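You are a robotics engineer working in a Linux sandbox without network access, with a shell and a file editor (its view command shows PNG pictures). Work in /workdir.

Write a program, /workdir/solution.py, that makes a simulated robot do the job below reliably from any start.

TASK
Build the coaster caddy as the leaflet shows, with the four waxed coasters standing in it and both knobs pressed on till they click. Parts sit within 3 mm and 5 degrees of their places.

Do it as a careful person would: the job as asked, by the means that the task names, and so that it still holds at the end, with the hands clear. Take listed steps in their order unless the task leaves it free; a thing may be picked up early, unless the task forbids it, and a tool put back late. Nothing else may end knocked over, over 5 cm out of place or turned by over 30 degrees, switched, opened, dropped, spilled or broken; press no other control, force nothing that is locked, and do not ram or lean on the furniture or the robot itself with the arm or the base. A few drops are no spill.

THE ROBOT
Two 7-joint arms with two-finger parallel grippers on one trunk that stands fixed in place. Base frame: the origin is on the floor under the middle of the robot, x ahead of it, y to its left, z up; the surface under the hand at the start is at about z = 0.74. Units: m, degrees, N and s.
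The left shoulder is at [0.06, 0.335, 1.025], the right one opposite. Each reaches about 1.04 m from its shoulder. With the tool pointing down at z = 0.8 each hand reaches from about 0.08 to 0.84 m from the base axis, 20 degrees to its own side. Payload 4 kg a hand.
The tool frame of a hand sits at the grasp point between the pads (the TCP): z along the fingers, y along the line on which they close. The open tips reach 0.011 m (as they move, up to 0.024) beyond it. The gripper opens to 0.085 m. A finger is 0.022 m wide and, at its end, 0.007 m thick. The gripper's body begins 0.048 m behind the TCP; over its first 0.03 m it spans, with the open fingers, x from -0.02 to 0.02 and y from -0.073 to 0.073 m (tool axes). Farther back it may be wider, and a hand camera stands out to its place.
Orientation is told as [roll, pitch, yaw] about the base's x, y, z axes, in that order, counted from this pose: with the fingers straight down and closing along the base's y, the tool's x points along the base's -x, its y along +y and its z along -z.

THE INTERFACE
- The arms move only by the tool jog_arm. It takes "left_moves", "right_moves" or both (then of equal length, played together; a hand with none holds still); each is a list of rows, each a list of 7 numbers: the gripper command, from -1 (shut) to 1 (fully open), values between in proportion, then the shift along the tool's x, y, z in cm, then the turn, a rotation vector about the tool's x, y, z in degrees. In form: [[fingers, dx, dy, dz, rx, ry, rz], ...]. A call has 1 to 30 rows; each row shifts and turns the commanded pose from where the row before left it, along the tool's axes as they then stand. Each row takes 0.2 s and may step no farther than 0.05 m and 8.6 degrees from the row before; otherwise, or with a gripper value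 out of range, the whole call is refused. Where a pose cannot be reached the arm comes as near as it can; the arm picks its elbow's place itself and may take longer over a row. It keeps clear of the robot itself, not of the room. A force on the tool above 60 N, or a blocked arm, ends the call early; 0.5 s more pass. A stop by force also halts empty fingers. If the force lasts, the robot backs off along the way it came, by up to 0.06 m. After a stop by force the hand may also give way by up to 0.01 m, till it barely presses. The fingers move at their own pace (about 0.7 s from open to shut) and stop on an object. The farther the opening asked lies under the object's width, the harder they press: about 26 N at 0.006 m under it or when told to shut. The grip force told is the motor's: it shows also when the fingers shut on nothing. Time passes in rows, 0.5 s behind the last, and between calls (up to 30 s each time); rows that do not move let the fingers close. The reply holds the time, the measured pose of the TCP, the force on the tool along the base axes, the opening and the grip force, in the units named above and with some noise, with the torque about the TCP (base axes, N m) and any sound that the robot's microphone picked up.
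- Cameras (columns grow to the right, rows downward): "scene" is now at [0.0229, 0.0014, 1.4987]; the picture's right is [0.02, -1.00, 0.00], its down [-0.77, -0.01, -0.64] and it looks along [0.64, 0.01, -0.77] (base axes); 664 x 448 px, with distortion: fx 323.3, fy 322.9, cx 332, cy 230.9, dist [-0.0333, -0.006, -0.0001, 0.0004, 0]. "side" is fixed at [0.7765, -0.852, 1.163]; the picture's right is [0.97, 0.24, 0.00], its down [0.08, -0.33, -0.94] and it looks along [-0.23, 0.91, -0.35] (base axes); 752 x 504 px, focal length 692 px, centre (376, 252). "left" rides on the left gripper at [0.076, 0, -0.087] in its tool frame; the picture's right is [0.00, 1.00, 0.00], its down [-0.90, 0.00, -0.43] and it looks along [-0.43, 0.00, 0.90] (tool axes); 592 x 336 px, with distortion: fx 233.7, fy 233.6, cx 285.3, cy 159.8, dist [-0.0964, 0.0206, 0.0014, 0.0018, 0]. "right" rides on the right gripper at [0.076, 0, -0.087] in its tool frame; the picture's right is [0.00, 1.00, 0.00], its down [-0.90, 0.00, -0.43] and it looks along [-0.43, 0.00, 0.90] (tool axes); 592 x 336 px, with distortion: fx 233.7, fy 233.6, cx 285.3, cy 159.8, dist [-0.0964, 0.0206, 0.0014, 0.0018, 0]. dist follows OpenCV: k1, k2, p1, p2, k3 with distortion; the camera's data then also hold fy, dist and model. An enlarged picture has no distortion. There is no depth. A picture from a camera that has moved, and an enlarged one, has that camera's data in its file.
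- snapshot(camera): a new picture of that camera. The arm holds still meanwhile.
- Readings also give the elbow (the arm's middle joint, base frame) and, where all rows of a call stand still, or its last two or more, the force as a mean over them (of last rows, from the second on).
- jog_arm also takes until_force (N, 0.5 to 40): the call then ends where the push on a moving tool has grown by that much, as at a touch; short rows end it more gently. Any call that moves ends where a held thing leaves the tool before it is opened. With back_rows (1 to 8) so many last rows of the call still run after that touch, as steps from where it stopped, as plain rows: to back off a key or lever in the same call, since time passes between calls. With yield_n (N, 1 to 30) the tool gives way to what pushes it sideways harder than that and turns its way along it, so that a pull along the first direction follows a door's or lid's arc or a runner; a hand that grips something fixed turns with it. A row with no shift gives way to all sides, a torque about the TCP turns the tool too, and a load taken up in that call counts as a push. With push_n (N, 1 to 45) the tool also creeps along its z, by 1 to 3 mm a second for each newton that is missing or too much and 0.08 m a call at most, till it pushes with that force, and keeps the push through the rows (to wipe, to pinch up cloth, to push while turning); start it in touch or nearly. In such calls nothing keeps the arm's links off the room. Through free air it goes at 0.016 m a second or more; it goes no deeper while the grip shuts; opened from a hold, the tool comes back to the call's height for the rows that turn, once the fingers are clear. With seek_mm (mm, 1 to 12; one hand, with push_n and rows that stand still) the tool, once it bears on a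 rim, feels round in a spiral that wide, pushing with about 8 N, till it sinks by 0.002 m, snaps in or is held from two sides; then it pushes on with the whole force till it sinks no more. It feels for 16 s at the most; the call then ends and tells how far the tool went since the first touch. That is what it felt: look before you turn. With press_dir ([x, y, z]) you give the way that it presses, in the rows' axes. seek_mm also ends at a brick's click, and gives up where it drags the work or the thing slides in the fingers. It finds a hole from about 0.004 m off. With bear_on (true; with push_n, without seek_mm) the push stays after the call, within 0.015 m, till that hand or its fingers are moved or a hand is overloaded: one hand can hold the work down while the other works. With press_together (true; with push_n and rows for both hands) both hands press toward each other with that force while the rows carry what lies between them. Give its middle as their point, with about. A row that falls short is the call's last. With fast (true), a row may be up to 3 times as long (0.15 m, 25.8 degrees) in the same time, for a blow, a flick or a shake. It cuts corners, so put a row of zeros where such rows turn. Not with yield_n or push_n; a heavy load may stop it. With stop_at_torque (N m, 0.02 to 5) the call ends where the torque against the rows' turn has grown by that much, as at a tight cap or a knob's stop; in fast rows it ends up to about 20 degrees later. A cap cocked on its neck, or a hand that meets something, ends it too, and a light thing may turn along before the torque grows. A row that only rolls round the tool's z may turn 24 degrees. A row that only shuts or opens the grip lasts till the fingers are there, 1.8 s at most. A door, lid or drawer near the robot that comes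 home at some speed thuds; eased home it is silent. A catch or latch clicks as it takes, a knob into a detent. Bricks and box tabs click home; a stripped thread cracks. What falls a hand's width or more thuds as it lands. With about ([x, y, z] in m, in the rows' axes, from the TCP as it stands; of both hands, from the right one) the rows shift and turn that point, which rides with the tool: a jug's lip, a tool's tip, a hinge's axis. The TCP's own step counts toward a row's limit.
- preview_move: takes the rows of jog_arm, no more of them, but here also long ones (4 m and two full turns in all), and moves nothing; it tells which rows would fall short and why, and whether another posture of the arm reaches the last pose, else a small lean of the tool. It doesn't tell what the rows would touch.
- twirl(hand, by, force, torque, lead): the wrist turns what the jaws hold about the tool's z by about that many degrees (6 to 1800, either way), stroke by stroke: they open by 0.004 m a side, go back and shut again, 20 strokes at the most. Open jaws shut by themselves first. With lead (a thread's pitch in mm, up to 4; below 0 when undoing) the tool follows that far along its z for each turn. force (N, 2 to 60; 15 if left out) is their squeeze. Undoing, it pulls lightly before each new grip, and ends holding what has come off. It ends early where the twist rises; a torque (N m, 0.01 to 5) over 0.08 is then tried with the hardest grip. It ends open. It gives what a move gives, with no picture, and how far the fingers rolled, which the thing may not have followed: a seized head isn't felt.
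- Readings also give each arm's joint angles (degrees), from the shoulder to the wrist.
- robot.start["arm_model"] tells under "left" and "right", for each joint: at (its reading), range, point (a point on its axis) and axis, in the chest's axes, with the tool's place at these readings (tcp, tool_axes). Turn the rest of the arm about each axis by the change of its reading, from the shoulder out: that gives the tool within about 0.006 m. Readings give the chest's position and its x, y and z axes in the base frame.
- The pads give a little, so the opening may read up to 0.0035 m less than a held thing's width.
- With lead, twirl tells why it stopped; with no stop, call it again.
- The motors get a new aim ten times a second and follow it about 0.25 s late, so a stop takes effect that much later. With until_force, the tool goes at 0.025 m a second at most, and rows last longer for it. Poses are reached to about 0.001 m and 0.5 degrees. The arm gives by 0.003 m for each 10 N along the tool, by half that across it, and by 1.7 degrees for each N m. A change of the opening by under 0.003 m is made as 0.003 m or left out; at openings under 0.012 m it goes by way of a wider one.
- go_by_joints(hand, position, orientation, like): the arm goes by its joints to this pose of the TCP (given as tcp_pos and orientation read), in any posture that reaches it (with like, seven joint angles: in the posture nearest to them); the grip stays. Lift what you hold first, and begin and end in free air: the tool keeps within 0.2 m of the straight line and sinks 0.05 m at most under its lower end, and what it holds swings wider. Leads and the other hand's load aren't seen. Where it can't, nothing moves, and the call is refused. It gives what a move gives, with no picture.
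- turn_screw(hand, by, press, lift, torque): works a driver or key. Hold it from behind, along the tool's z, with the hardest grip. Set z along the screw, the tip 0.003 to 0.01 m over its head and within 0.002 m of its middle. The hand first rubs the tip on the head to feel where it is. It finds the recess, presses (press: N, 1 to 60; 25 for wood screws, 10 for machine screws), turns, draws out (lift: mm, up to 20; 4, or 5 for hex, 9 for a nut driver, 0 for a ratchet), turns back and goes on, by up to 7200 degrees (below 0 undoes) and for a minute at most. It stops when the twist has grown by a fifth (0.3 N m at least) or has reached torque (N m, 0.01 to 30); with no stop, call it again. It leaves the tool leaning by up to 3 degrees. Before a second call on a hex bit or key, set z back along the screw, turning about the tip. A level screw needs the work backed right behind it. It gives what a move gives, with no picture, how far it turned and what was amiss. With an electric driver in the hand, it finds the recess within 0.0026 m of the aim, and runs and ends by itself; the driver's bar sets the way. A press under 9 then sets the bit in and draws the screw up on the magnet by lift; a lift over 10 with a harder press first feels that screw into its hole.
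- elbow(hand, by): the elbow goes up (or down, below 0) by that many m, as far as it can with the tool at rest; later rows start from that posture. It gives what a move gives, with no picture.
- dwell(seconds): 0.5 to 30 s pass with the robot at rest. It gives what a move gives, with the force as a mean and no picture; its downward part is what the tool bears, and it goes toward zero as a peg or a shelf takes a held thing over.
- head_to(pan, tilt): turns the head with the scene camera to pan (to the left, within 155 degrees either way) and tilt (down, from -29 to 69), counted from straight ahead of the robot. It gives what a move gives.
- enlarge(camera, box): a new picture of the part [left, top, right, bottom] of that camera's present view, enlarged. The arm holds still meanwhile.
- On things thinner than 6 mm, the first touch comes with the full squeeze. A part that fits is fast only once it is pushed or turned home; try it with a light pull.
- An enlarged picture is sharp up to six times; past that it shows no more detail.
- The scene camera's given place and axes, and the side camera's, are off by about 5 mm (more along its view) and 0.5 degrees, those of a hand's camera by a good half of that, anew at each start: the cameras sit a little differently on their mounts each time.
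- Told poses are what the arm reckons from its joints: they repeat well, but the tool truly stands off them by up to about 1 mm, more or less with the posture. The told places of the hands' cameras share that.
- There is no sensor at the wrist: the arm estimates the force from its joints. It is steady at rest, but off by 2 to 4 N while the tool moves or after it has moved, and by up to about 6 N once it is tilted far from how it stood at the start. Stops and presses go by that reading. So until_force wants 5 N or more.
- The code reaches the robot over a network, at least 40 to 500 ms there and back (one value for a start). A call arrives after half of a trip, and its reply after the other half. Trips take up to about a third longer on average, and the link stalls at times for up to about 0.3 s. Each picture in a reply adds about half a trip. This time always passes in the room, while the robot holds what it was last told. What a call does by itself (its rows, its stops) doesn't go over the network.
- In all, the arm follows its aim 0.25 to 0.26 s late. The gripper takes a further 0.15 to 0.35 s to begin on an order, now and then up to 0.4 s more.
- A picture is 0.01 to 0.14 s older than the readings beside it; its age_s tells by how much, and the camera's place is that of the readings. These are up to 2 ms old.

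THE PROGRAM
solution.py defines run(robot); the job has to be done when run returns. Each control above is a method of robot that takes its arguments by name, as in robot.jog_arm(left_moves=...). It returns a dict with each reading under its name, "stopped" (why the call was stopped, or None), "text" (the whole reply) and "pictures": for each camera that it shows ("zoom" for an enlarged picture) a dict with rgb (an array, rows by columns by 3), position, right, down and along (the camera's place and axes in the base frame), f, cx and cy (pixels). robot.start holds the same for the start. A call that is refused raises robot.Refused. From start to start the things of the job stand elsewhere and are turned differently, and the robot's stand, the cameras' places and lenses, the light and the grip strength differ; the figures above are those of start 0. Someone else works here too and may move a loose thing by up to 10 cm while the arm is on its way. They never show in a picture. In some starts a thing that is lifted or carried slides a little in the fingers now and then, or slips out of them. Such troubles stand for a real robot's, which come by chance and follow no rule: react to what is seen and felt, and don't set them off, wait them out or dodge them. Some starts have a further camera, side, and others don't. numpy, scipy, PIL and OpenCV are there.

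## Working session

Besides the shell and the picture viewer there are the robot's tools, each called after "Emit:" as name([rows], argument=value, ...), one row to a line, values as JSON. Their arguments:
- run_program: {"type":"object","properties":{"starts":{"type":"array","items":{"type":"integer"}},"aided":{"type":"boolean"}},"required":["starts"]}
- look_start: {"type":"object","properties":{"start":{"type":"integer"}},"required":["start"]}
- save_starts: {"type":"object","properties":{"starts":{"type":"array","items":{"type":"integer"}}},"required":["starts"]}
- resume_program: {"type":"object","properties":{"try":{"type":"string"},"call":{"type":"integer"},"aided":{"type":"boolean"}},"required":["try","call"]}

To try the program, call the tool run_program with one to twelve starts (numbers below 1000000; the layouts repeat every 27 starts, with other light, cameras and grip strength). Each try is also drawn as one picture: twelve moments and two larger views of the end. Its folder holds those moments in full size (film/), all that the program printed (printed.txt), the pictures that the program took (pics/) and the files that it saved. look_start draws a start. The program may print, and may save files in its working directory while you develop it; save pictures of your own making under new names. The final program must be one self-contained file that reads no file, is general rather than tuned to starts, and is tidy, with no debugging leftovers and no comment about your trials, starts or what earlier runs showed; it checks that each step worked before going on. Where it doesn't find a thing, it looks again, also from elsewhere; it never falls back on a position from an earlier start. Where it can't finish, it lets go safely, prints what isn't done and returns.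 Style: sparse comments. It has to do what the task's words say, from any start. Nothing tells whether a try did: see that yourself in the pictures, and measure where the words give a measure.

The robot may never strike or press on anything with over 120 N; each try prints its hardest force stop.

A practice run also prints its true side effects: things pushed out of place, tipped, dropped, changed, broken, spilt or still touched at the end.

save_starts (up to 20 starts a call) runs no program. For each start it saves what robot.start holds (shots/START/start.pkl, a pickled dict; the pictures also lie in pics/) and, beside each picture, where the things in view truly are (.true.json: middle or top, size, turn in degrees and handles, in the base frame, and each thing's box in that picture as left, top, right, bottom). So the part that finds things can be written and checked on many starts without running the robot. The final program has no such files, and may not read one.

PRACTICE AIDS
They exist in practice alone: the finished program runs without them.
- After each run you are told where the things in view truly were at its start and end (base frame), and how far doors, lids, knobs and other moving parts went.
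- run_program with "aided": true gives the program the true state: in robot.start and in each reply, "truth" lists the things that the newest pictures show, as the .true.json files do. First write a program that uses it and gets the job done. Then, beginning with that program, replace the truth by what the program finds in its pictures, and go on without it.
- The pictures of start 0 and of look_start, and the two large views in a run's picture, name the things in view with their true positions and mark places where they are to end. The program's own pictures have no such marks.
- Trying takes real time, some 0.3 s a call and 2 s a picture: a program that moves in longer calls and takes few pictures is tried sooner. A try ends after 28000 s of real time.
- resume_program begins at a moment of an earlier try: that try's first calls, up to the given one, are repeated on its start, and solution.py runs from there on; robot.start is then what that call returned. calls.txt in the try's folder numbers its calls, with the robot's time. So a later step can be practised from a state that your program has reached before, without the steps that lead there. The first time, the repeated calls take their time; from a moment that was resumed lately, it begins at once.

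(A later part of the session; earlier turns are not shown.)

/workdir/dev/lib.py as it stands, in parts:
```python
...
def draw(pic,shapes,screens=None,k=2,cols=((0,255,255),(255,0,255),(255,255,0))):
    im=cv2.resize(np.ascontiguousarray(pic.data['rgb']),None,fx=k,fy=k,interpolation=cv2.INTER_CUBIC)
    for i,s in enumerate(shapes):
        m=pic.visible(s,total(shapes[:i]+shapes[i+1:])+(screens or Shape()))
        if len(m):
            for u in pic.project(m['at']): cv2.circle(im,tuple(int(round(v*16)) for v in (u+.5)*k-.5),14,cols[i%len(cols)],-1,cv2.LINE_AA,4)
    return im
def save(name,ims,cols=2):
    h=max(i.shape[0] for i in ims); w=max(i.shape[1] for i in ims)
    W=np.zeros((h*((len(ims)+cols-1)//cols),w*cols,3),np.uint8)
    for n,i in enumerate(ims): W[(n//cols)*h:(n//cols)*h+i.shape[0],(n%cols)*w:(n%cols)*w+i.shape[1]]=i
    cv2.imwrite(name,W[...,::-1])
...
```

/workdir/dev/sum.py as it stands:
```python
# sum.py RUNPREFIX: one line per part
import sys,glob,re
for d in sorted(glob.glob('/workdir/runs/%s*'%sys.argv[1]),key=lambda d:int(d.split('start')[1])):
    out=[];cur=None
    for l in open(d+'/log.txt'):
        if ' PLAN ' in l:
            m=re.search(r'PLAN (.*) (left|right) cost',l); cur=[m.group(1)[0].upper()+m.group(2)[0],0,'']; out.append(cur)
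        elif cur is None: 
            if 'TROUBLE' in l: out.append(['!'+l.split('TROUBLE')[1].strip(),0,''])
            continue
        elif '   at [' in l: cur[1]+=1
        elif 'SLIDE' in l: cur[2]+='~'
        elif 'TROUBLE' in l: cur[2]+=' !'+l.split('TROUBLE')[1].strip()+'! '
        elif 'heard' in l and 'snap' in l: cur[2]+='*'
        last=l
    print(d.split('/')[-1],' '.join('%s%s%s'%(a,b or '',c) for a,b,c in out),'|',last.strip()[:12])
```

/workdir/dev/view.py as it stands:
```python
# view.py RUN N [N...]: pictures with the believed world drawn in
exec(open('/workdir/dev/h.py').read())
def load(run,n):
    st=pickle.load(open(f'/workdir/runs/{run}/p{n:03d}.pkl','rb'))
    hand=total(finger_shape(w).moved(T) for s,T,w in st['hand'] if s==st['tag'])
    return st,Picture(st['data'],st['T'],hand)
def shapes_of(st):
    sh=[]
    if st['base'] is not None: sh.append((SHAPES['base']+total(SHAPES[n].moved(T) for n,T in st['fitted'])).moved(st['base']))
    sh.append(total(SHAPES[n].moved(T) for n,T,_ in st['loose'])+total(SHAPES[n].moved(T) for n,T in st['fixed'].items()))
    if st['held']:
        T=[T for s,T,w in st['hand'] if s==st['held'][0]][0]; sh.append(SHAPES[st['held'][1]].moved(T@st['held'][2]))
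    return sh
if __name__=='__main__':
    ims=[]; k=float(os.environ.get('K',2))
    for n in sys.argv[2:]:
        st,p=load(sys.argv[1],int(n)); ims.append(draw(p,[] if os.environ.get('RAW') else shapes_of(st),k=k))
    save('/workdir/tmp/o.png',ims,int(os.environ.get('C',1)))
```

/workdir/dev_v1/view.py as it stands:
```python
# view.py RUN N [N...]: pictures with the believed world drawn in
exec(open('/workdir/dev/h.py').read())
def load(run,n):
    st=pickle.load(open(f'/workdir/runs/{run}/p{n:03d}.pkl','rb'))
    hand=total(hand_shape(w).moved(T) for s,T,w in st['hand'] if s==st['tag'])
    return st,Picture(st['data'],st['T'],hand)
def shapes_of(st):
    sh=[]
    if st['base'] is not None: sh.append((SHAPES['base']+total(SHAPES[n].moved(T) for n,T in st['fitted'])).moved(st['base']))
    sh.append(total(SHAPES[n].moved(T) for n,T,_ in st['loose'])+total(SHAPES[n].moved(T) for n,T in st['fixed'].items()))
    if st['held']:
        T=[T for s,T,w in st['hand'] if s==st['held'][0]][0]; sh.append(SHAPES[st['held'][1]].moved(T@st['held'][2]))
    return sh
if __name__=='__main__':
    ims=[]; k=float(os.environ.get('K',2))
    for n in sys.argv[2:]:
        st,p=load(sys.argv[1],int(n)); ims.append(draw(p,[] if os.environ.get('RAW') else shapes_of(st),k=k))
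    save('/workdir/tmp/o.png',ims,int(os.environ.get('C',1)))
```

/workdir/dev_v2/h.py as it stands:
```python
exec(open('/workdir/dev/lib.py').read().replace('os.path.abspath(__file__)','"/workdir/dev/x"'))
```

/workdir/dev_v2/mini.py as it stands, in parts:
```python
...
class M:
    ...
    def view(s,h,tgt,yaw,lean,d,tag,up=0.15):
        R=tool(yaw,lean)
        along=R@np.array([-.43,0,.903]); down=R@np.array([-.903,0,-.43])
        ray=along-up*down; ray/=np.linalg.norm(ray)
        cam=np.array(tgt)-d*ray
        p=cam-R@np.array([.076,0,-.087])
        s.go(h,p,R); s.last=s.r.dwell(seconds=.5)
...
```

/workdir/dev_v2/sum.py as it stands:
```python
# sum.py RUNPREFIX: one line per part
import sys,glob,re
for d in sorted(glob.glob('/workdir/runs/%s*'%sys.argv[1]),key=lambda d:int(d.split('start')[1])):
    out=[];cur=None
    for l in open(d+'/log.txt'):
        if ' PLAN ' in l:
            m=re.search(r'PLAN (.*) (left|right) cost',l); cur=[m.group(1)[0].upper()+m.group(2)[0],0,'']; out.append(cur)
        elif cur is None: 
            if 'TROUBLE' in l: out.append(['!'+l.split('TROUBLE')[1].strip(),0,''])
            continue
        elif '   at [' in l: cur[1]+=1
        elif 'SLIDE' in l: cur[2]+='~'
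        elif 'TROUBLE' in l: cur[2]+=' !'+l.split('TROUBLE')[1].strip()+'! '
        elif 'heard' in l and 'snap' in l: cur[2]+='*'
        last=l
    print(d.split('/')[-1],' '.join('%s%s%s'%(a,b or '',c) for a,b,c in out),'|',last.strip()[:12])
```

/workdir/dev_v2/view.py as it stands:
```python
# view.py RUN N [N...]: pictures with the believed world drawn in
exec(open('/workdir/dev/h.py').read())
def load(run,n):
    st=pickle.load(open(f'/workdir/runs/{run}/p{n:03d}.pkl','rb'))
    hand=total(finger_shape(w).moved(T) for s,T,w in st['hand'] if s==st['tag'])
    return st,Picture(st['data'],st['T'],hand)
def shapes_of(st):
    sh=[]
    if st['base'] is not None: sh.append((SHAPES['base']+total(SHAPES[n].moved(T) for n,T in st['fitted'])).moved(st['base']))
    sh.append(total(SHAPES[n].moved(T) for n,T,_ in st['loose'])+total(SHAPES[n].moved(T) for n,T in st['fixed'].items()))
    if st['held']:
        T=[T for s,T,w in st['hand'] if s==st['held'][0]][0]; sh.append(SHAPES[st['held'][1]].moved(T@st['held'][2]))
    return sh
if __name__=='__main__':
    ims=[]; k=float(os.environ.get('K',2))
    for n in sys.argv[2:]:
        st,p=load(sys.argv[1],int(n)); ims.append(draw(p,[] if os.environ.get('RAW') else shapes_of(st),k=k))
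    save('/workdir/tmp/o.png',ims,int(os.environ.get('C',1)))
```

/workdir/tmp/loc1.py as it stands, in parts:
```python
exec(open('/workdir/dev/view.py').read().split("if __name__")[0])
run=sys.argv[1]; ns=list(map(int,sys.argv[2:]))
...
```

Emit:
run_program(starts=[0,1,3,4,5,6,7,8,9,10,11,12], aided=true)

```text
start 0: the program ran to its end; ended at 150 s after 76 calls; force stops 0; side effects: none; picture: runs/024_start0/film.png
truly, at the start (base frame, m): caddy base middle [0.67, 0.028, 0.75], turned -44.0 degrees; waxed coaster middle [0.45, 0.236, 0.792], turned 45.0 degrees; waxed coaster middle [0.482, 0.204, 0.792], turned 45.0 degrees; waxed coaster middle [0.515, 0.171, 0.792], turned 45.0 degrees; waxed coaster middle [0.547, 0.139, 0.792], turned 45.0 degrees; caddy end piece middle [0.783, -0.098, 0.83], turned -45.0 degrees; caddy rail middle [0.433, 0.063, 0.751], turned -12.0 degrees; caddy end piece middle [0.829, -0.143, 0.83], turned -45.0 degrees; caddy rail middle [0.594, -0.054, 0.751], turned 137.0 degrees; caddy handle bar middle [0.668, -0.19, 0.746], turned -43.0 degrees; caddy knob middle [0.85, -0.244, 0.751], turned 105.0 degrees; caddy knob middle [0.533, -0.119, 0.751], turned 132.0 degrees
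truly, at the end (base frame, m): caddy base middle [0.671, 0.028, 0.75], turned -44.0 degrees; waxed coaster middle [0.45, 0.236, 0.792], turned 45.0 degrees; waxed coaster middle [0.482, 0.204, 0.792], turned 45.0 degrees; waxed coaster middle [0.515, 0.171, 0.792], turned 45.0 degrees; waxed coaster middle [0.547, 0.139, 0.792], turned 45.0 degrees; caddy end piece middle [0.623, 0.073, 0.831], turned -43.0 degrees; caddy rail middle [0.433, 0.063, 0.751], turned -12.0 degrees; caddy end piece middle [0.719, -0.018, 0.831], turned -43.0 degrees; caddy rail middle [0.6, -0.046, 0.745], turned 139.0 degrees; caddy handle bar middle [0.668, -0.19, 0.746], turned -43.0 degrees; caddy knob middle [0.85, -0.244, 0.751], turned 105.0 degrees; caddy knob middle [0.533, -0.119, 0.751], turned 132.0 degrees; coaster caddy leaflet middle [0.833, 0.122, 0.873], turned -45.0 degrees; red hose plug middle [0.9, -0.271, 0.747], turned -45.0 degrees

start 1: the program ran to its end; ended at 260 s after 128 calls; force stops 0; side effects: none; picture: runs/024_start1/film.png
truly, at the start (base frame, m): caddy base middle [0.477, -0.079, 0.75], turned 97.0 degrees; waxed coaster middle [0.485, 0.249, 0.792], turned 0.0 degrees; waxed coaster middle [0.485, 0.203, 0.792], turned 0.0 degrees; waxed coaster middle [0.485, 0.157, 0.792], turned 0.0 degrees; waxed coaster middle [0.485, 0.111, 0.792], turned 0.0 degrees; caddy end piece middle [0.485, -0.223, 0.83], turned -90.0 degrees; caddy rail middle [0.315, 0.171, 0.751], turned -84.0 degrees; caddy end piece middle [0.485, -0.287, 0.83], turned -90.0 degrees; caddy rail middle [0.38, 0.125, 0.751], turned 97.0 degrees; caddy handle bar middle [0.321, -0.085, 0.746], turned 62.0 degrees; caddy knob middle [0.499,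 -0.403, 0.751], turned 93.0 degrees; caddy knob middle [0.383, -0.26, 0.751], turned 174.0 degrees; red hose plug middle [0.445, -0.428, 0.747], turned -90.0 degrees; coaster caddy leaflet middle [0.687, -0.013, 0.873], turned -93.0 degrees; red hose plug middle [0.445, -0.482, 0.747], turned -90.0 degrees; red trainer hose middle [0.353, -0.493, 0.744]
truly, at the end (base frame, m): caddy base middle [0.476, -0.079, 0.75], turned 98.0 degrees; waxed coaster middle [0.485, 0.249, 0.792], turned 0.0 degrees; waxed coaster middle [0.485, 0.203, 0.792], turned 0.0 degrees; waxed coaster middle [0.485, 0.157, 0.792], turned 0.0 degrees; waxed coaster middle [0.299, 0.003, 0.787], turned 2.0 degrees; caddy end piece middle [0.467, -0.013, 0.831], turned -82.0 degrees; caddy rail middle [0.422, -0.086, 0.787], turned -82.0 degrees; caddy end piece middle [0.485, -0.144, 0.831], turned -82.0 degrees; caddy rail middle [0.531, -0.071, 0.787], turned 98.0 degrees; caddy handle bar middle [0.321, -0.085, 0.746], turned 62.0 degrees; caddy knob middle [0.499, -0.403, 0.751], turned 93.0 degrees; caddy knob middle [0.383, -0.26, 0.751], turned 174.0 degrees; red hose plug middle [0.445, -0.428, 0.747], turned -90.0 degrees; coaster caddy leaflet middle [0.687, -0.013, 0.873], turned -93.0 degrees; red trainer hose middle [0.353, -0.493, 0.744]; red hose plug middle [0.445, -0.482, 0.747], turned -90.0 degrees

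start 3: the program ran to its end; ended at 380 s after 183 calls; force stops 0; side effects: none; picture: runs/024_start3/film.png
truly, at the start (base frame, m): caddy base middle [0.526, -0.04, 0.75], turned -169.0 degrees; waxed coaster middle [0.535, 0.299, 0.792], turned 0.0 degrees; waxed coaster middle [0.535, 0.253, 0.792], turned 0.0 degrees; waxed coaster middle [0.535, 0.207, 0.792], turned 0.0 degrees; waxed coaster middle [0.535, 0.161, 0.792], turned 0.0 degrees; caddy end piece middle [0.535, -0.173, 0.83], turned -90.0 degrees; caddy rail middle [0.379, 0.212, 0.751], turned -82.0 degrees; caddy end piece middle [0.535, -0.237, 0.83], turned -90.0 degrees; caddy rail middle [0.436, 0.165, 0.751], turned -76.0 degrees; caddy handle bar middle [0.388, -0.1, 0.746], turned 91.0 degrees; caddy knob middle [0.43, -0.276, 0.751], turned 85.0 degrees; caddy knob middle [0.359, 0.073, 0.751], turned 94.0 degrees; coaster caddy leaflet middle [0.744, -0.008, 0.873], turned -90.0 degrees; red hose plug middle [0.495, -0.378, 0.747], turned -90.0 degrees; red hose plug middle [0.495, -0.432, 0.747], turned -90.0 degrees; red trainer hose middle [0.403, -0.443, 0.744]
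truly, at the end (base frame, m): caddy base middle [0.525, -0.039, 0.75], turned -169.0 degrees; waxed coaster middle [0.535, 0.299, 0.792], turned 0.0 degrees; waxed coaster middle [0.428, 0.157, 0.787], turned 61.0 degrees; waxed coaster middle [0.512, -0.042, 0.793], turned -79.0 degrees; waxed coaster middle [0.487, -0.047, 0.793], turned -79.0 degrees; caddy end piece middle [0.59, -0.026, 0.831], turned -169.0 degrees; caddy rail middle [0.514, 0.015, 0.791], turned -169.0 degrees; caddy end piece middle [0.46, -0.051, 0.831], turned 11.0 degrees; caddy rail middle [0.536, -0.093, 0.787], turned -169.0 degrees; caddy handle bar middle [0.388, -0.1, 0.746], turned 91.0 degrees; caddy knob middle [0.43, -0.276, 0.751], turned 85.0 degrees; caddy knob middle [0.359, 0.073, 0.751], turned 94.0 degrees; coaster caddy leaflet middle [0.744, -0.008, 0.873], turned -90.0 degrees

start 4: the program ran to its end; ended at 258 s after 128 calls; force stops 0; side effects: none; picture: runs/024_start4/film.png
truly, at the start (base frame, m): caddy base middle [0.529, -0.089, 0.75], turned 90.0 degrees; waxed coaster middle [0.535, 0.249, 0.792], turned 0.0 degrees; waxed coaster middle [0.535, 0.203, 0.792], turned 0.0 degrees; waxed coaster middle [0.535, 0.157, 0.792], turned 0.0 degrees; waxed coaster middle [0.535, 0.111, 0.792], turned 0.0 degrees; caddy end piece middle [0.535, -0.223, 0.83], turned -90.0 degrees; caddy rail middle [0.354, 0.12, 0.751], turned -108.0 degrees; caddy end piece middle [0.535, -0.287, 0.83], turned -90.0 degrees; caddy rail middle [0.417, 0.179, 0.751], turned -90.0 degrees; caddy handle bar middle [0.388, -0.089, 0.746], turned -105.0 degrees; caddy knob middle [0.499, 0.054, 0.751], turned 51.0 degrees; caddy knob middle [0.379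, -0.2, 0.751], turned 13.0 degrees; red hose plug middle [0.495, -0.428, 0.747], turned -90.0 degrees; coaster caddy leaflet middle [0.725, -0.031, 0.873], turned -89.0 degrees; red hose plug middle [0.495, -0.482, 0.747], turned -90.0 degrees; red trainer hose middle [0.403, -0.493, 0.744]
truly, at the end (base frame, m): caddy base middle [0.528, -0.089, 0.75], turned 90.0 degrees; waxed coaster middle [0.535, 0.249, 0.792], turned 0.0 degrees; waxed coaster middle [0.535, 0.203, 0.792], turned 0.0 degrees; waxed coaster middle [0.535, 0.157, 0.792], turned 0.0 degrees; waxed coaster middle [0.535, 0.111, 0.792], turned 0.0 degrees; caddy end piece middle [0.529, -0.022, 0.831], turned -90.0 degrees; caddy rail middle [0.474, -0.088, 0.787], turned -90.0 degrees; caddy end piece middle [0.528, -0.155, 0.831], turned -90.0 degrees; caddy rail middle [0.464, -0.277, 0.751], turned -89.0 degrees; caddy handle bar middle [0.388, -0.089, 0.746], turned -105.0 degrees; caddy knob middle [0.499, 0.054, 0.751], turned 51.0 degrees; caddy knob middle [0.379, -0.2, 0.751], turned 13.0 degrees; red hose plug middle [0.495, -0.428, 0.747], turned -90.0 degrees; red hose plug middle [0.495, -0.482, 0.747], turned -90.0 degrees; red trainer hose middle [0.403, -0.493, 0.744]; green hose plug middle [0.495, -0.54, 0.747], turned -90.0 degrees

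start 5: the program ran to its end; ended at 192 s after 102 calls; force stops 0; side effects: none; picture: runs/024_start5/film.png
truly, at the start (base frame, m): caddy base middle [0.428, -0.176, 0.75], turned -90.0 degrees; waxed coaster middle [0.435, 0.149, 0.792], turned 0.0 degrees; waxed coaster middle [0.435, 0.103, 0.792], turned 0.0 degrees; waxed coaster middle [0.435, 0.057, 0.792], turned 0.0 degrees; waxed coaster middle [0.435, 0.011, 0.792], turned 0.0 degrees; caddy end piece middle [0.435, -0.323, 0.83], turned -90.0 degrees; caddy rail middle [0.236, 0.073, 0.751], turned -90.0 degrees; caddy end piece middle [0.435, -0.387, 0.83], turned -90.0 degrees; caddy rail middle [0.304, 0.105, 0.751], turned 84.0 degrees; caddy handle bar middle [0.296, -0.132, 0.746], turned -83.0 degrees; caddy knob middle [0.328, -0.273, 0.751], turned 63.0 degrees; caddy knob middle [0.467, -0.452, 0.751], turned 112.0 degrees; coaster caddy leaflet middle [0.631, -0.092, 0.873], turned -94.0 degrees; red hose plug middle [0.395, -0.528, 0.747], turned -90.0 degrees; red hose plug middle [0.395, -0.582, 0.747], turned -90.0 degrees
truly, at the end (base frame, m): caddy base middle [0.428, -0.175, 0.75], turned -90.0 degrees; waxed coaster middle [0.435, 0.149, 0.792], turned 0.0 degrees; waxed coaster middle [0.435, 0.103, 0.792], turned 0.0 degrees; waxed coaster middle [0.435, 0.057, 0.792], turned 0.0 degrees; waxed coaster middle [0.435, 0.011, 0.792], turned 0.0 degrees; caddy end piece middle [0.428, -0.109, 0.831], turned -89.0 degrees; caddy rail middle [0.269, 0.019, 0.751], turned -90.0 degrees; caddy end piece middle [0.428, -0.241, 0.831], turned -89.0 degrees; caddy rail middle [0.373, -0.176, 0.787], turned 90.0 degrees; caddy handle bar middle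 [0.296, -0.132, 0.746], turned -83.0 degrees; caddy knob middle [0.328, -0.273, 0.751], turned 63.0 degrees; caddy knob middle [0.467, -0.452, 0.751], turned 112.0 degrees; coaster caddy leaflet middle [0.631, -0.092, 0.873], turned -94.0 degrees

start 6: the program ran to its end; ended at 318 s after 151 calls; force stops 0; side effects: none; picture: runs/024_start6/film.png
truly, at the start (base frame, m): caddy base middle [0.509, 0.028, 0.75], turned 177.0 degrees; waxed coaster middle [0.535, 0.299, 0.792], turned 0.0 degrees; waxed coaster middle [0.535, 0.253, 0.792], turned 0.0 degrees; waxed coaster middle [0.535, 0.207, 0.792], turned 0.0 degrees; waxed coaster middle [0.535, 0.161, 0.792], turned 0.0 degrees; caddy end piece middle [0.535, -0.173, 0.83], turned -90.0 degrees; caddy rail middle [0.385, 0.213, 0.751], turned 103.0 degrees; caddy end piece middle [0.535, -0.237, 0.83], turned -90.0 degrees; caddy rail middle [0.367, 0.021, 0.751], turned -73.0 degrees; caddy handle bar middle [0.398, -0.257, 0.746], turned -65.0 degrees; caddy knob middle [0.476, -0.106, 0.751], turned 128.0 degrees; caddy knob middle [0.594, -0.323, 0.751], turned 1.0 degrees; coaster caddy leaflet middle [0.731, 0.076, 0.873], turned -92.0 degrees; red hose plug middle [0.495, -0.378, 0.747], turned -90.0 degrees; red hose plug middle [0.495, -0.432, 0.747], turned -90.0 degrees; red trainer hose middle [0.403, -0.443, 0.744]
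truly, at the end (base frame, m): caddy base middle [0.508, 0.025, 0.75], turned 178.0 degrees; waxed coaster middle [0.535, 0.299, 0.792], turned 0.0 degrees; waxed coaster middle [0.535, 0.253, 0.792], turned 0.0 degrees; waxed coaster middle [0.544, 0.02, 0.818], turned 56.0 degrees; waxed coaster middle [0.469, 0.026, 0.793], turned 88.0 degrees; caddy end piece middle [0.445, 0.027, 0.831], turned 178.0 degrees; caddy rail middle [0.511, 0.079, 0.788], turned 178.0 degrees; caddy end piece middle [0.579, 0.022, 0.831], turned -2.0 degrees; caddy rail middle [0.507, -0.031, 0.788], turned -2.0 degrees; caddy handle bar middle [0.398, -0.257, 0.746], turned -65.0 degrees; caddy knob middle [0.476, -0.106, 0.751], turned 128.0 degrees; caddy knob middle [0.594, -0.323, 0.751], turned 1.0 degrees; coaster caddy leaflet middle [0.731, 0.076, 0.873], turned -92.0 degrees

start 7: the program ran to its end; ended at 337 s after 161 calls; force stops 0; side effects: none; picture: runs/024_start7/film.png
truly, at the start (base frame, m): caddy base middle [0.46, -0.092, 0.75], turned 81.0 degrees; waxed coaster middle [0.485, 0.199, 0.792], turned 0.0 degrees; waxed coaster middle [0.485, 0.153, 0.792], turned 0.0 degrees; waxed coaster middle [0.485, 0.107, 0.792], turned 0.0 degrees; waxed coaster middle [0.485, 0.061, 0.792], turned 0.0 degrees; caddy end piece middle [0.485, -0.273, 0.83], turned -90.0 degrees; caddy rail middle [0.298, 0.094, 0.751], turned -102.0 degrees; caddy end piece middle [0.485, -0.337, 0.83], turned -90.0 degrees; caddy rail middle [0.366, 0.11, 0.751], turned -106.0 degrees; caddy handle bar middle [0.311, -0.162, 0.746], turned -103.0 degrees; caddy knob middle [0.405, -0.218, 0.751], turned -170.0 degrees; caddy knob middle [0.372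, -0.291, 0.751], turned 72.0 degrees; coaster caddy leaflet middle [0.679, -0.083, 0.873], turned -86.0 degrees; red hose plug middle [0.445, -0.478, 0.747], turned -90.0 degrees; red hose plug middle [0.445, -0.532, 0.747], turned -90.0 degrees
truly, at the end (base frame, m): caddy base middle [0.459, -0.092, 0.75], turned 81.0 degrees; waxed coaster middle [0.485, 0.199, 0.792], turned 0.0 degrees; waxed coaster middle [0.485, 0.153, 0.792], turned 0.0 degrees; waxed coaster middle [0.307, -0.019, 0.787], turned 2.0 degrees; waxed coaster middle [0.465, -0.053, 0.793], turned -8.0 degrees; caddy end piece middle [0.468, -0.026, 0.831], turned -99.0 degrees; caddy rail middle [0.404, -0.082, 0.787], turned -99.0 degrees; caddy end piece middle [0.448, -0.157, 0.831], turned -99.0 degrees; caddy rail middle [0.512, -0.1, 0.787], turned -99.0 degrees; caddy handle bar middle [0.311, -0.162, 0.746], turned -103.0 degrees; caddy knob middle [0.405, -0.218, 0.751], turned -170.0 degrees; caddy knob middle [0.372, -0.291, 0.751], turned 72.0 degrees; coaster caddy leaflet middle [0.679, -0.083, 0.873], turned -86.0 degrees; red hose plug middle [0.445, -0.478, 0.747], turned -90.0 degrees

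start 8: the program ran to its end; ended at 351 s after 176 calls; force stops 0; side effects: none; picture: runs/024_start8/film.png
truly, at the start (base frame, m): caddy base middle [0.403, -0.169, 0.75], turned -65.0 degrees; waxed coaster middle [0.435, 0.149, 0.792], turned 0.0 degrees; waxed coaster middle [0.435, 0.103, 0.792], turned 0.0 degrees; waxed coaster middle [0.435, 0.057, 0.792], turned 0.0 degrees; waxed coaster middle [0.435, 0.011, 0.792], turned 0.0 degrees; caddy end piece middle [0.435, -0.323, 0.83], turned -90.0 degrees; caddy rail middle [0.256, 0.03, 0.751], turned -84.0 degrees; caddy end piece middle [0.435, -0.387, 0.83], turned -90.0 degrees; caddy rail middle [0.311, 0.041, 0.751], turned 77.0 degrees; caddy handle bar middle [0.249, -0.444, 0.746], turned 93.0 degrees; caddy knob middle [0.46, -0.483, 0.751], turned 130.0 degrees; caddy knob middle [0.324, -0.371, 0.751], turned -129.0 degrees; red hose plug middle [0.395, -0.528, 0.747], turned -90.0 degrees; red hose plug middle [0.395, -0.582, 0.747], turned -90.0 degrees; green hose plug middle [0.395, -0.64, 0.747], turned -90.0 degrees; green hose plug middle [0.395, -0.694, 0.747], turned -90.0 degrees
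truly, at the end (base frame, m): caddy base middle [0.403, -0.169, 0.75], turned -65.0 degrees; waxed coaster middle [0.435, 0.149, 0.792], turned 0.0 degrees; waxed coaster middle [0.435, 0.103, 0.792], turned 0.0 degrees; waxed coaster middle [0.435, 0.057, 0.792], turned 0.0 degrees; waxed coaster middle [0.494, -0.027, 0.761], turned -84.0 degrees; caddy end piece middle [0.376, -0.109, 0.831], turned -65.0 degrees; caddy rail middle [0.454, -0.144, 0.793], turned -65.0 degrees; caddy end piece middle [0.431, -0.228, 0.831], turned -65.0 degrees; caddy rail middle [0.351, -0.186, 0.795], turned 115.0 degrees; caddy handle bar middle [0.249, -0.444, 0.746], turned 93.0 degrees; caddy knob middle [0.46, -0.483, 0.751], turned 130.0 degrees; caddy knob middle [0.324, -0.371, 0.751], turned -129.0 degrees; coaster caddy leaflet middle [0.64, -0.114, 0.873], turned -93.0 degrees; red hose plug middle [0.395, -0.528, 0.747], turned -90.0 degrees; red hose plug middle [0.395, -0.582, 0.747], turned -90.0 degrees

start 9: the program ran to its end; ended at 87 s after 37 calls; force stops 0; side effects: none; picture: runs/024_start9/film.png
truly, at the start (base frame, m): caddy base middle [0.529, -0.095, 0.75], turned 18.0 degrees; waxed coaster middle [0.535, 0.199, 0.792], turned 0.0 degrees; waxed coaster middle [0.535, 0.153, 0.792], turned 0.0 degrees; waxed coaster middle [0.535, 0.107, 0.792], turned 0.0 degrees; waxed coaster middle [0.535, 0.061, 0.792], turned 0.0 degrees; caddy end piece middle [0.535, -0.273, 0.83], turned -90.0 degrees; caddy rail middle [0.349, 0.134, 0.751], turned -93.0 degrees; caddy end piece middle [0.535, -0.337, 0.83], turned -90.0 degrees; caddy rail middle [0.421, 0.125, 0.751], turned -71.0 degrees; caddy handle bar middle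 [0.379, -0.125, 0.746], turned -90.0 degrees; caddy knob middle [0.674, -0.365, 0.751], turned 61.0 degrees; caddy knob middle [0.468, -0.395, 0.751], turned 156.0 degrees; coaster caddy leaflet middle [0.746, -0.106, 0.873], turned -90.0 degrees; red hose plug middle [0.495, -0.478, 0.747], turned -90.0 degrees; red hose plug middle [0.495, -0.532, 0.747], turned -90.0 degrees; red trainer hose middle [0.403, -0.543, 0.744]
truly, at the end (base frame, m): caddy base middle [0.529, -0.095, 0.75], turned 18.0 degrees; waxed coaster middle [0.535, 0.199, 0.792], turned 0.0 degrees; waxed coaster middle [0.535, 0.153, 0.792], turned 0.0 degrees; waxed coaster middle [0.535, 0.107, 0.792], turned 0.0 degrees; waxed coaster middle [0.535, 0.061, 0.792], turned 0.0 degrees; caddy end piece middle [0.548, -0.176, 0.766], turned -72.0 degrees; caddy rail middle [0.349, 0.134, 0.751], turned -93.0 degrees; caddy end piece middle [0.535, -0.337, 0.83], turned -90.0 degrees; caddy rail middle [0.421, 0.125, 0.751], turned -71.0 degrees; caddy handle bar middle [0.379, -0.125, 0.746], turned -90.0 degrees; caddy knob middle [0.674, -0.365, 0.751], turned 61.0 degrees; caddy knob middle [0.468, -0.395, 0.751], turned 156.0 degrees; red hose plug middle [0.495, -0.478, 0.747], turned -90.0 degrees; red hose plug middle [0.495, -0.532, 0.747], turned -90.0 degrees; red trainer hose middle [0.403, -0.543, 0.744]; coaster caddy leaflet middle [0.746, -0.106, 0.873], turned -90.0 degrees

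start 10: the program ran to its end; ended at 112 s after 61 calls; force stops 0; side effects: none; picture: runs/024_start10/film.png
truly, at the start (base frame, m): caddy base middle [0.545, -0.016, 0.75], turned -76.0 degrees; waxed coaster middle [0.535, 0.299, 0.792], turned 0.0 degrees; waxed coaster middle [0.535, 0.253, 0.792], turned 0.0 degrees; waxed coaster middle [0.535, 0.207, 0.792], turned 0.0 degrees; waxed coaster middle [0.535, 0.161, 0.792], turned 0.0 degrees; caddy end piece middle [0.535, -0.173, 0.83], turned -90.0 degrees; caddy rail middle [0.386, 0.225, 0.751], turned -89.0 degrees; caddy end piece middle [0.535, -0.237, 0.83], turned -90.0 degrees; caddy rail middle [0.337, 0.2, 0.751], turned -84.0 degrees; caddy handle bar middle [0.399, 0.009, 0.746], turned -97.0 degrees; caddy knob middle [0.438, -0.272, 0.751], turned -180.0 degrees; caddy knob middle [0.398, -0.165, 0.751], turned 180.0 degrees; coaster caddy leaflet middle [0.75, 0.017, 0.873], turned -91.0 degrees; red hose plug middle [0.495, -0.378, 0.747], turned -90.0 degrees
truly, at the end (base frame, m): caddy base middle [0.544, -0.016, 0.75], turned -76.0 degrees; waxed coaster middle [0.535, 0.299, 0.792], turned 0.0 degrees; waxed coaster middle [0.535, 0.253, 0.792], turned 0.0 degrees; waxed coaster middle [0.535, 0.207, 0.792], turned 0.0 degrees; waxed coaster middle [0.535, 0.161, 0.792], turned 0.0 degrees; caddy end piece middle [0.528, 0.049, 0.831], turned -76.0 degrees; caddy rail middle [0.386, 0.225, 0.751], turned -89.0 degrees; caddy end piece middle [0.524, -0.057, 0.766], turned 111.0 degrees; caddy rail middle [0.337, 0.2, 0.751], turned -84.0 degrees; caddy handle bar middle [0.399, 0.009, 0.746], turned -97.0 degrees; caddy knob middle [0.438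, -0.272, 0.751], turned -180.0 degrees; caddy knob middle [0.398, -0.165, 0.751], turned 180.0 degrees

start 11: the program ran to its end; ended at 597 s after 312 calls; force stops 0; side effects: none; picture: runs/024_start11/film.png
truly, at the start (base frame, m): caddy base middle [0.532, 0.032, 0.75], turned -90.0 degrees; waxed coaster middle [0.535, 0.299, 0.792], turned 0.0 degrees; waxed coaster middle [0.535, 0.253, 0.792], turned 0.0 degrees; waxed coaster middle [0.535, 0.207, 0.792], turned 0.0 degrees; waxed coaster middle [0.535, 0.161, 0.792], turned 0.0 degrees; caddy end piece middle [0.535, -0.173, 0.83], turned -90.0 degrees; caddy rail middle [0.372, 0.139, 0.751], turned -92.0 degrees; caddy end piece middle [0.535, -0.237, 0.83], turned -90.0 degrees; caddy rail middle [0.422, 0.196, 0.751], turned -85.0 degrees; caddy handle bar middle [0.393, -0.072, 0.746], turned -61.0 degrees; caddy knob middle [0.51, -0.307, 0.751], turned 37.0 degrees; caddy knob middle [0.515, -0.107, 0.751], turned -90.0 degrees; coaster caddy leaflet middle [0.72, -0.014, 0.873], turned -89.0 degrees; red hose plug middle [0.495, -0.378, 0.747], turned -90.0 degrees; red hose plug middle [0.495, -0.432, 0.747], turned -90.0 degrees; red trainer hose middle [0.403, -0.443, 0.744]
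truly, at the end (base frame, m): caddy base middle [0.557, 0.032, 0.75], turned -89.0 degrees; waxed coaster middle [0.535, 0.299, 0.792], turned 0.0 degrees; waxed coaster middle [0.535, 0.253, 0.792], turned 0.0 degrees; waxed coaster middle [0.315, 0.066, 0.787], turned -67.0 degrees; waxed coaster middle [0.557, 0.071, 0.793], turned 1.0 degrees; caddy end piece middle [0.556, 0.098, 0.831], turned -89.0 degrees; caddy rail middle [0.502, 0.032, 0.787], turned -89.0 degrees; caddy end piece middle [0.558, -0.034, 0.831], turned -89.0 degrees; caddy rail middle [0.612, 0.033, 0.787], turned -89.0 degrees; caddy handle bar middle [0.393, -0.072, 0.746], turned -61.0 degrees; caddy knob middle [0.51, -0.307, 0.751], turned 37.0 degrees; caddy knob middle [0.515, -0.107, 0.751], turned -90.0 degrees; coaster caddy leaflet middle [0.722, -0.014, 0.873], turned -89.0 degrees

start 12: the program ran to its end; ended at 425 s after 196 calls; force stops 0; side effects: none; picture: runs/024_start12/film.png
truly, at the start (base frame, m): caddy base middle [0.426, -0.101, 0.75], turned -88.0 degrees; waxed coaster middle [0.435, 0.199, 0.792], turned 0.0 degrees; waxed coaster middle [0.435, 0.153, 0.792], turned 0.0 degrees; waxed coaster middle [0.435, 0.107, 0.792], turned 0.0 degrees; waxed coaster middle [0.435, 0.061, 0.792], turned 0.0 degrees; caddy end piece middle [0.435, -0.273, 0.83], turned -90.0 degrees; caddy rail middle [0.27, 0.106, 0.751], turned -85.0 degrees; caddy end piece middle [0.435, -0.337, 0.83], turned -90.0 degrees; caddy rail middle [0.32, 0.068, 0.751], turned 85.0 degrees; caddy handle bar middle [0.27, -0.127, 0.746], turned -106.0 degrees; caddy knob middle [0.417, -0.402, 0.751], turned 158.0 degrees; caddy knob middle [0.276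, -0.25, 0.751], turned 123.0 degrees; coaster caddy leaflet middle [0.637, -0.11, 0.873], turned -92.0 degrees; red hose plug middle [0.395, -0.478, 0.747], turned -90.0 degrees; red hose plug middle [0.395, -0.532, 0.747], turned -90.0 degrees
truly, at the end (base frame, m): caddy base middle [0.424, -0.101, 0.75], turned -88.0 degrees; waxed coaster middle [0.343, 0.124, 0.798], turned 1.0 degrees; waxed coaster middle [0.425, -0.113, 0.793], turned 2.0 degrees; waxed coaster middle [0.424, -0.088, 0.793], turned 2.0 degrees; waxed coaster middle [0.424, -0.062, 0.793], turned 2.0 degrees; caddy end piece middle [0.422, -0.035, 0.831], turned -88.0 degrees; caddy rail middle [0.368, -0.102, 0.787], turned -88.0 degrees; caddy end piece middle [0.425, -0.167, 0.831], turned -88.0 degrees; caddy rail middle [0.479, -0.099, 0.787], turned 92.0 degrees; caddy handle bar middle [0.27, -0.127, 0.746], turned -106.0 degrees; caddy knob middle [0.417, -0.402, 0.751], turned 158.0 degrees; caddy knob middle [0.276, -0.25, 0.751], turned 123.0 degrees; green trainer hose middle [0.303, -0.655, 0.744]; red trainer hose middle [0.303, -0.543, 0.744]; green hose plug middle [0.395, -0.644, 0.747], turned -90.0 degrees
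```

```bash
cd /workdir && python3 dev/sum.py 024 && grep -h -e DROP runs/024_start*/log.txt | cut -c1-140; cat > tmp/cases.py <<'E'
exec(open('/workdir/dev/view.py').read().split("if __name__")[0])
ims=[]
for d in sorted(glob.glob('/workdir/runs/%s*/case.pkl'%sys.argv[1]),key=lambda d:int(d.split('start')[1].split('/')[0])):
    run=d.split('/')[-2]; c=pickle.load(open(d,'rb'))
    st,p=load(run,c['views'][0]); im=draw(p,shapes_of(st),k=0.9)
    cv2.putText(im,run+' '+c['kind'],(5,18),0,0.6,(255,255,0),2); ims.append(im)
save('tmp/o.png',ims,3)
E
python3 tmp/cases.py 024
```

```text
024_start0 Er2 Er2 Rr !the rail slipped out!  | 133 STATE at
024_start1 Er2 Er2 Rr8 Rr8 Cr !the coaster slipped out!  | 219 STATE at
024_start3 Er2 Er2 Rr7 Rr14 Cr4 Cr4 Cr !the coaster slipped out!  | 325 STATE at
024_start4 Er2 Er5 Rr30 Rr !the rail slipped out!  | 219 STATE at
024_start5 Er2 Er2 Rr8 Rr !the rail slipped out!  | 171 STATE at
024_start6 Er2 Er3 Rr12 Rr5 Cl4~ Cl !the coaster slipped out!  | 274 STATE at
024_start7 Er2 Er2~ Rr22 Rr5 Cr5 Cr !the coaster slipped out!  | 277 STATE at
024_start8 Er2 Er2 Rr5~ Rr46~ Cr !the coaster slipped out!  | 298 STATE at
024_start9 Er !the end piece slipped out!  | 73 STATE at 
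024_start10 Er2 Er !the end piece slipped out!  | 99 STATE at 
024_start11 Er2 Er2 Rr6 Rr16 Cr5 Cr123~~~ !the coaster didn't go home!  Cr | 477 STATE at
024_start12 Er2 Er2 Rr5 Rr5 Cr6~~ Cr5 Cr4 Cr !the coaster slipped out!  | 320 STATE at
 104 DROP rail row 8 of 15 held (595.4 -54.6 795.6 | [  0.2   0.  136.9])
 198 DROP coaster row 24 of 39 held (324.9 -19.9 780.5 | [0.  0.  0.1])
  60 DROP end piece row 12 of 21 held (538.6 -157.1 791.0 | [-0.1  0.3  9.2])
 297 DROP coaster row 14 of 40 held (337.8 103.0 778.3 | [-0.1 -0.3 -0.1])
 301 DROP coaster row 19 of 31 held (515.3 72.8 833.4 | [ -1.1  -2.5 -46.2])
 144 DROP rail row 12 of 42 held (291.5 -2.5 771.4 | [ 0.1 -0.1 89.5])
 250 DROP coaster row 19 of 21 held (507.1 34.3 819.8 | [ 1.8  5.1 88.2])
 259 DROP coaster row 23 of 36 held (346.6 -41.2 813.0 | [ 2.4 -4.8 -8.7])
 281 DROP coaster row 17 of 23 held (436.1 -121.3 819.5 | [ 2.3  4.9 25. ])
  46 DROP end piece row 7 of 24 held (533.3 -249.5 791.0 | [  0.   -0.2 -12.6])
```

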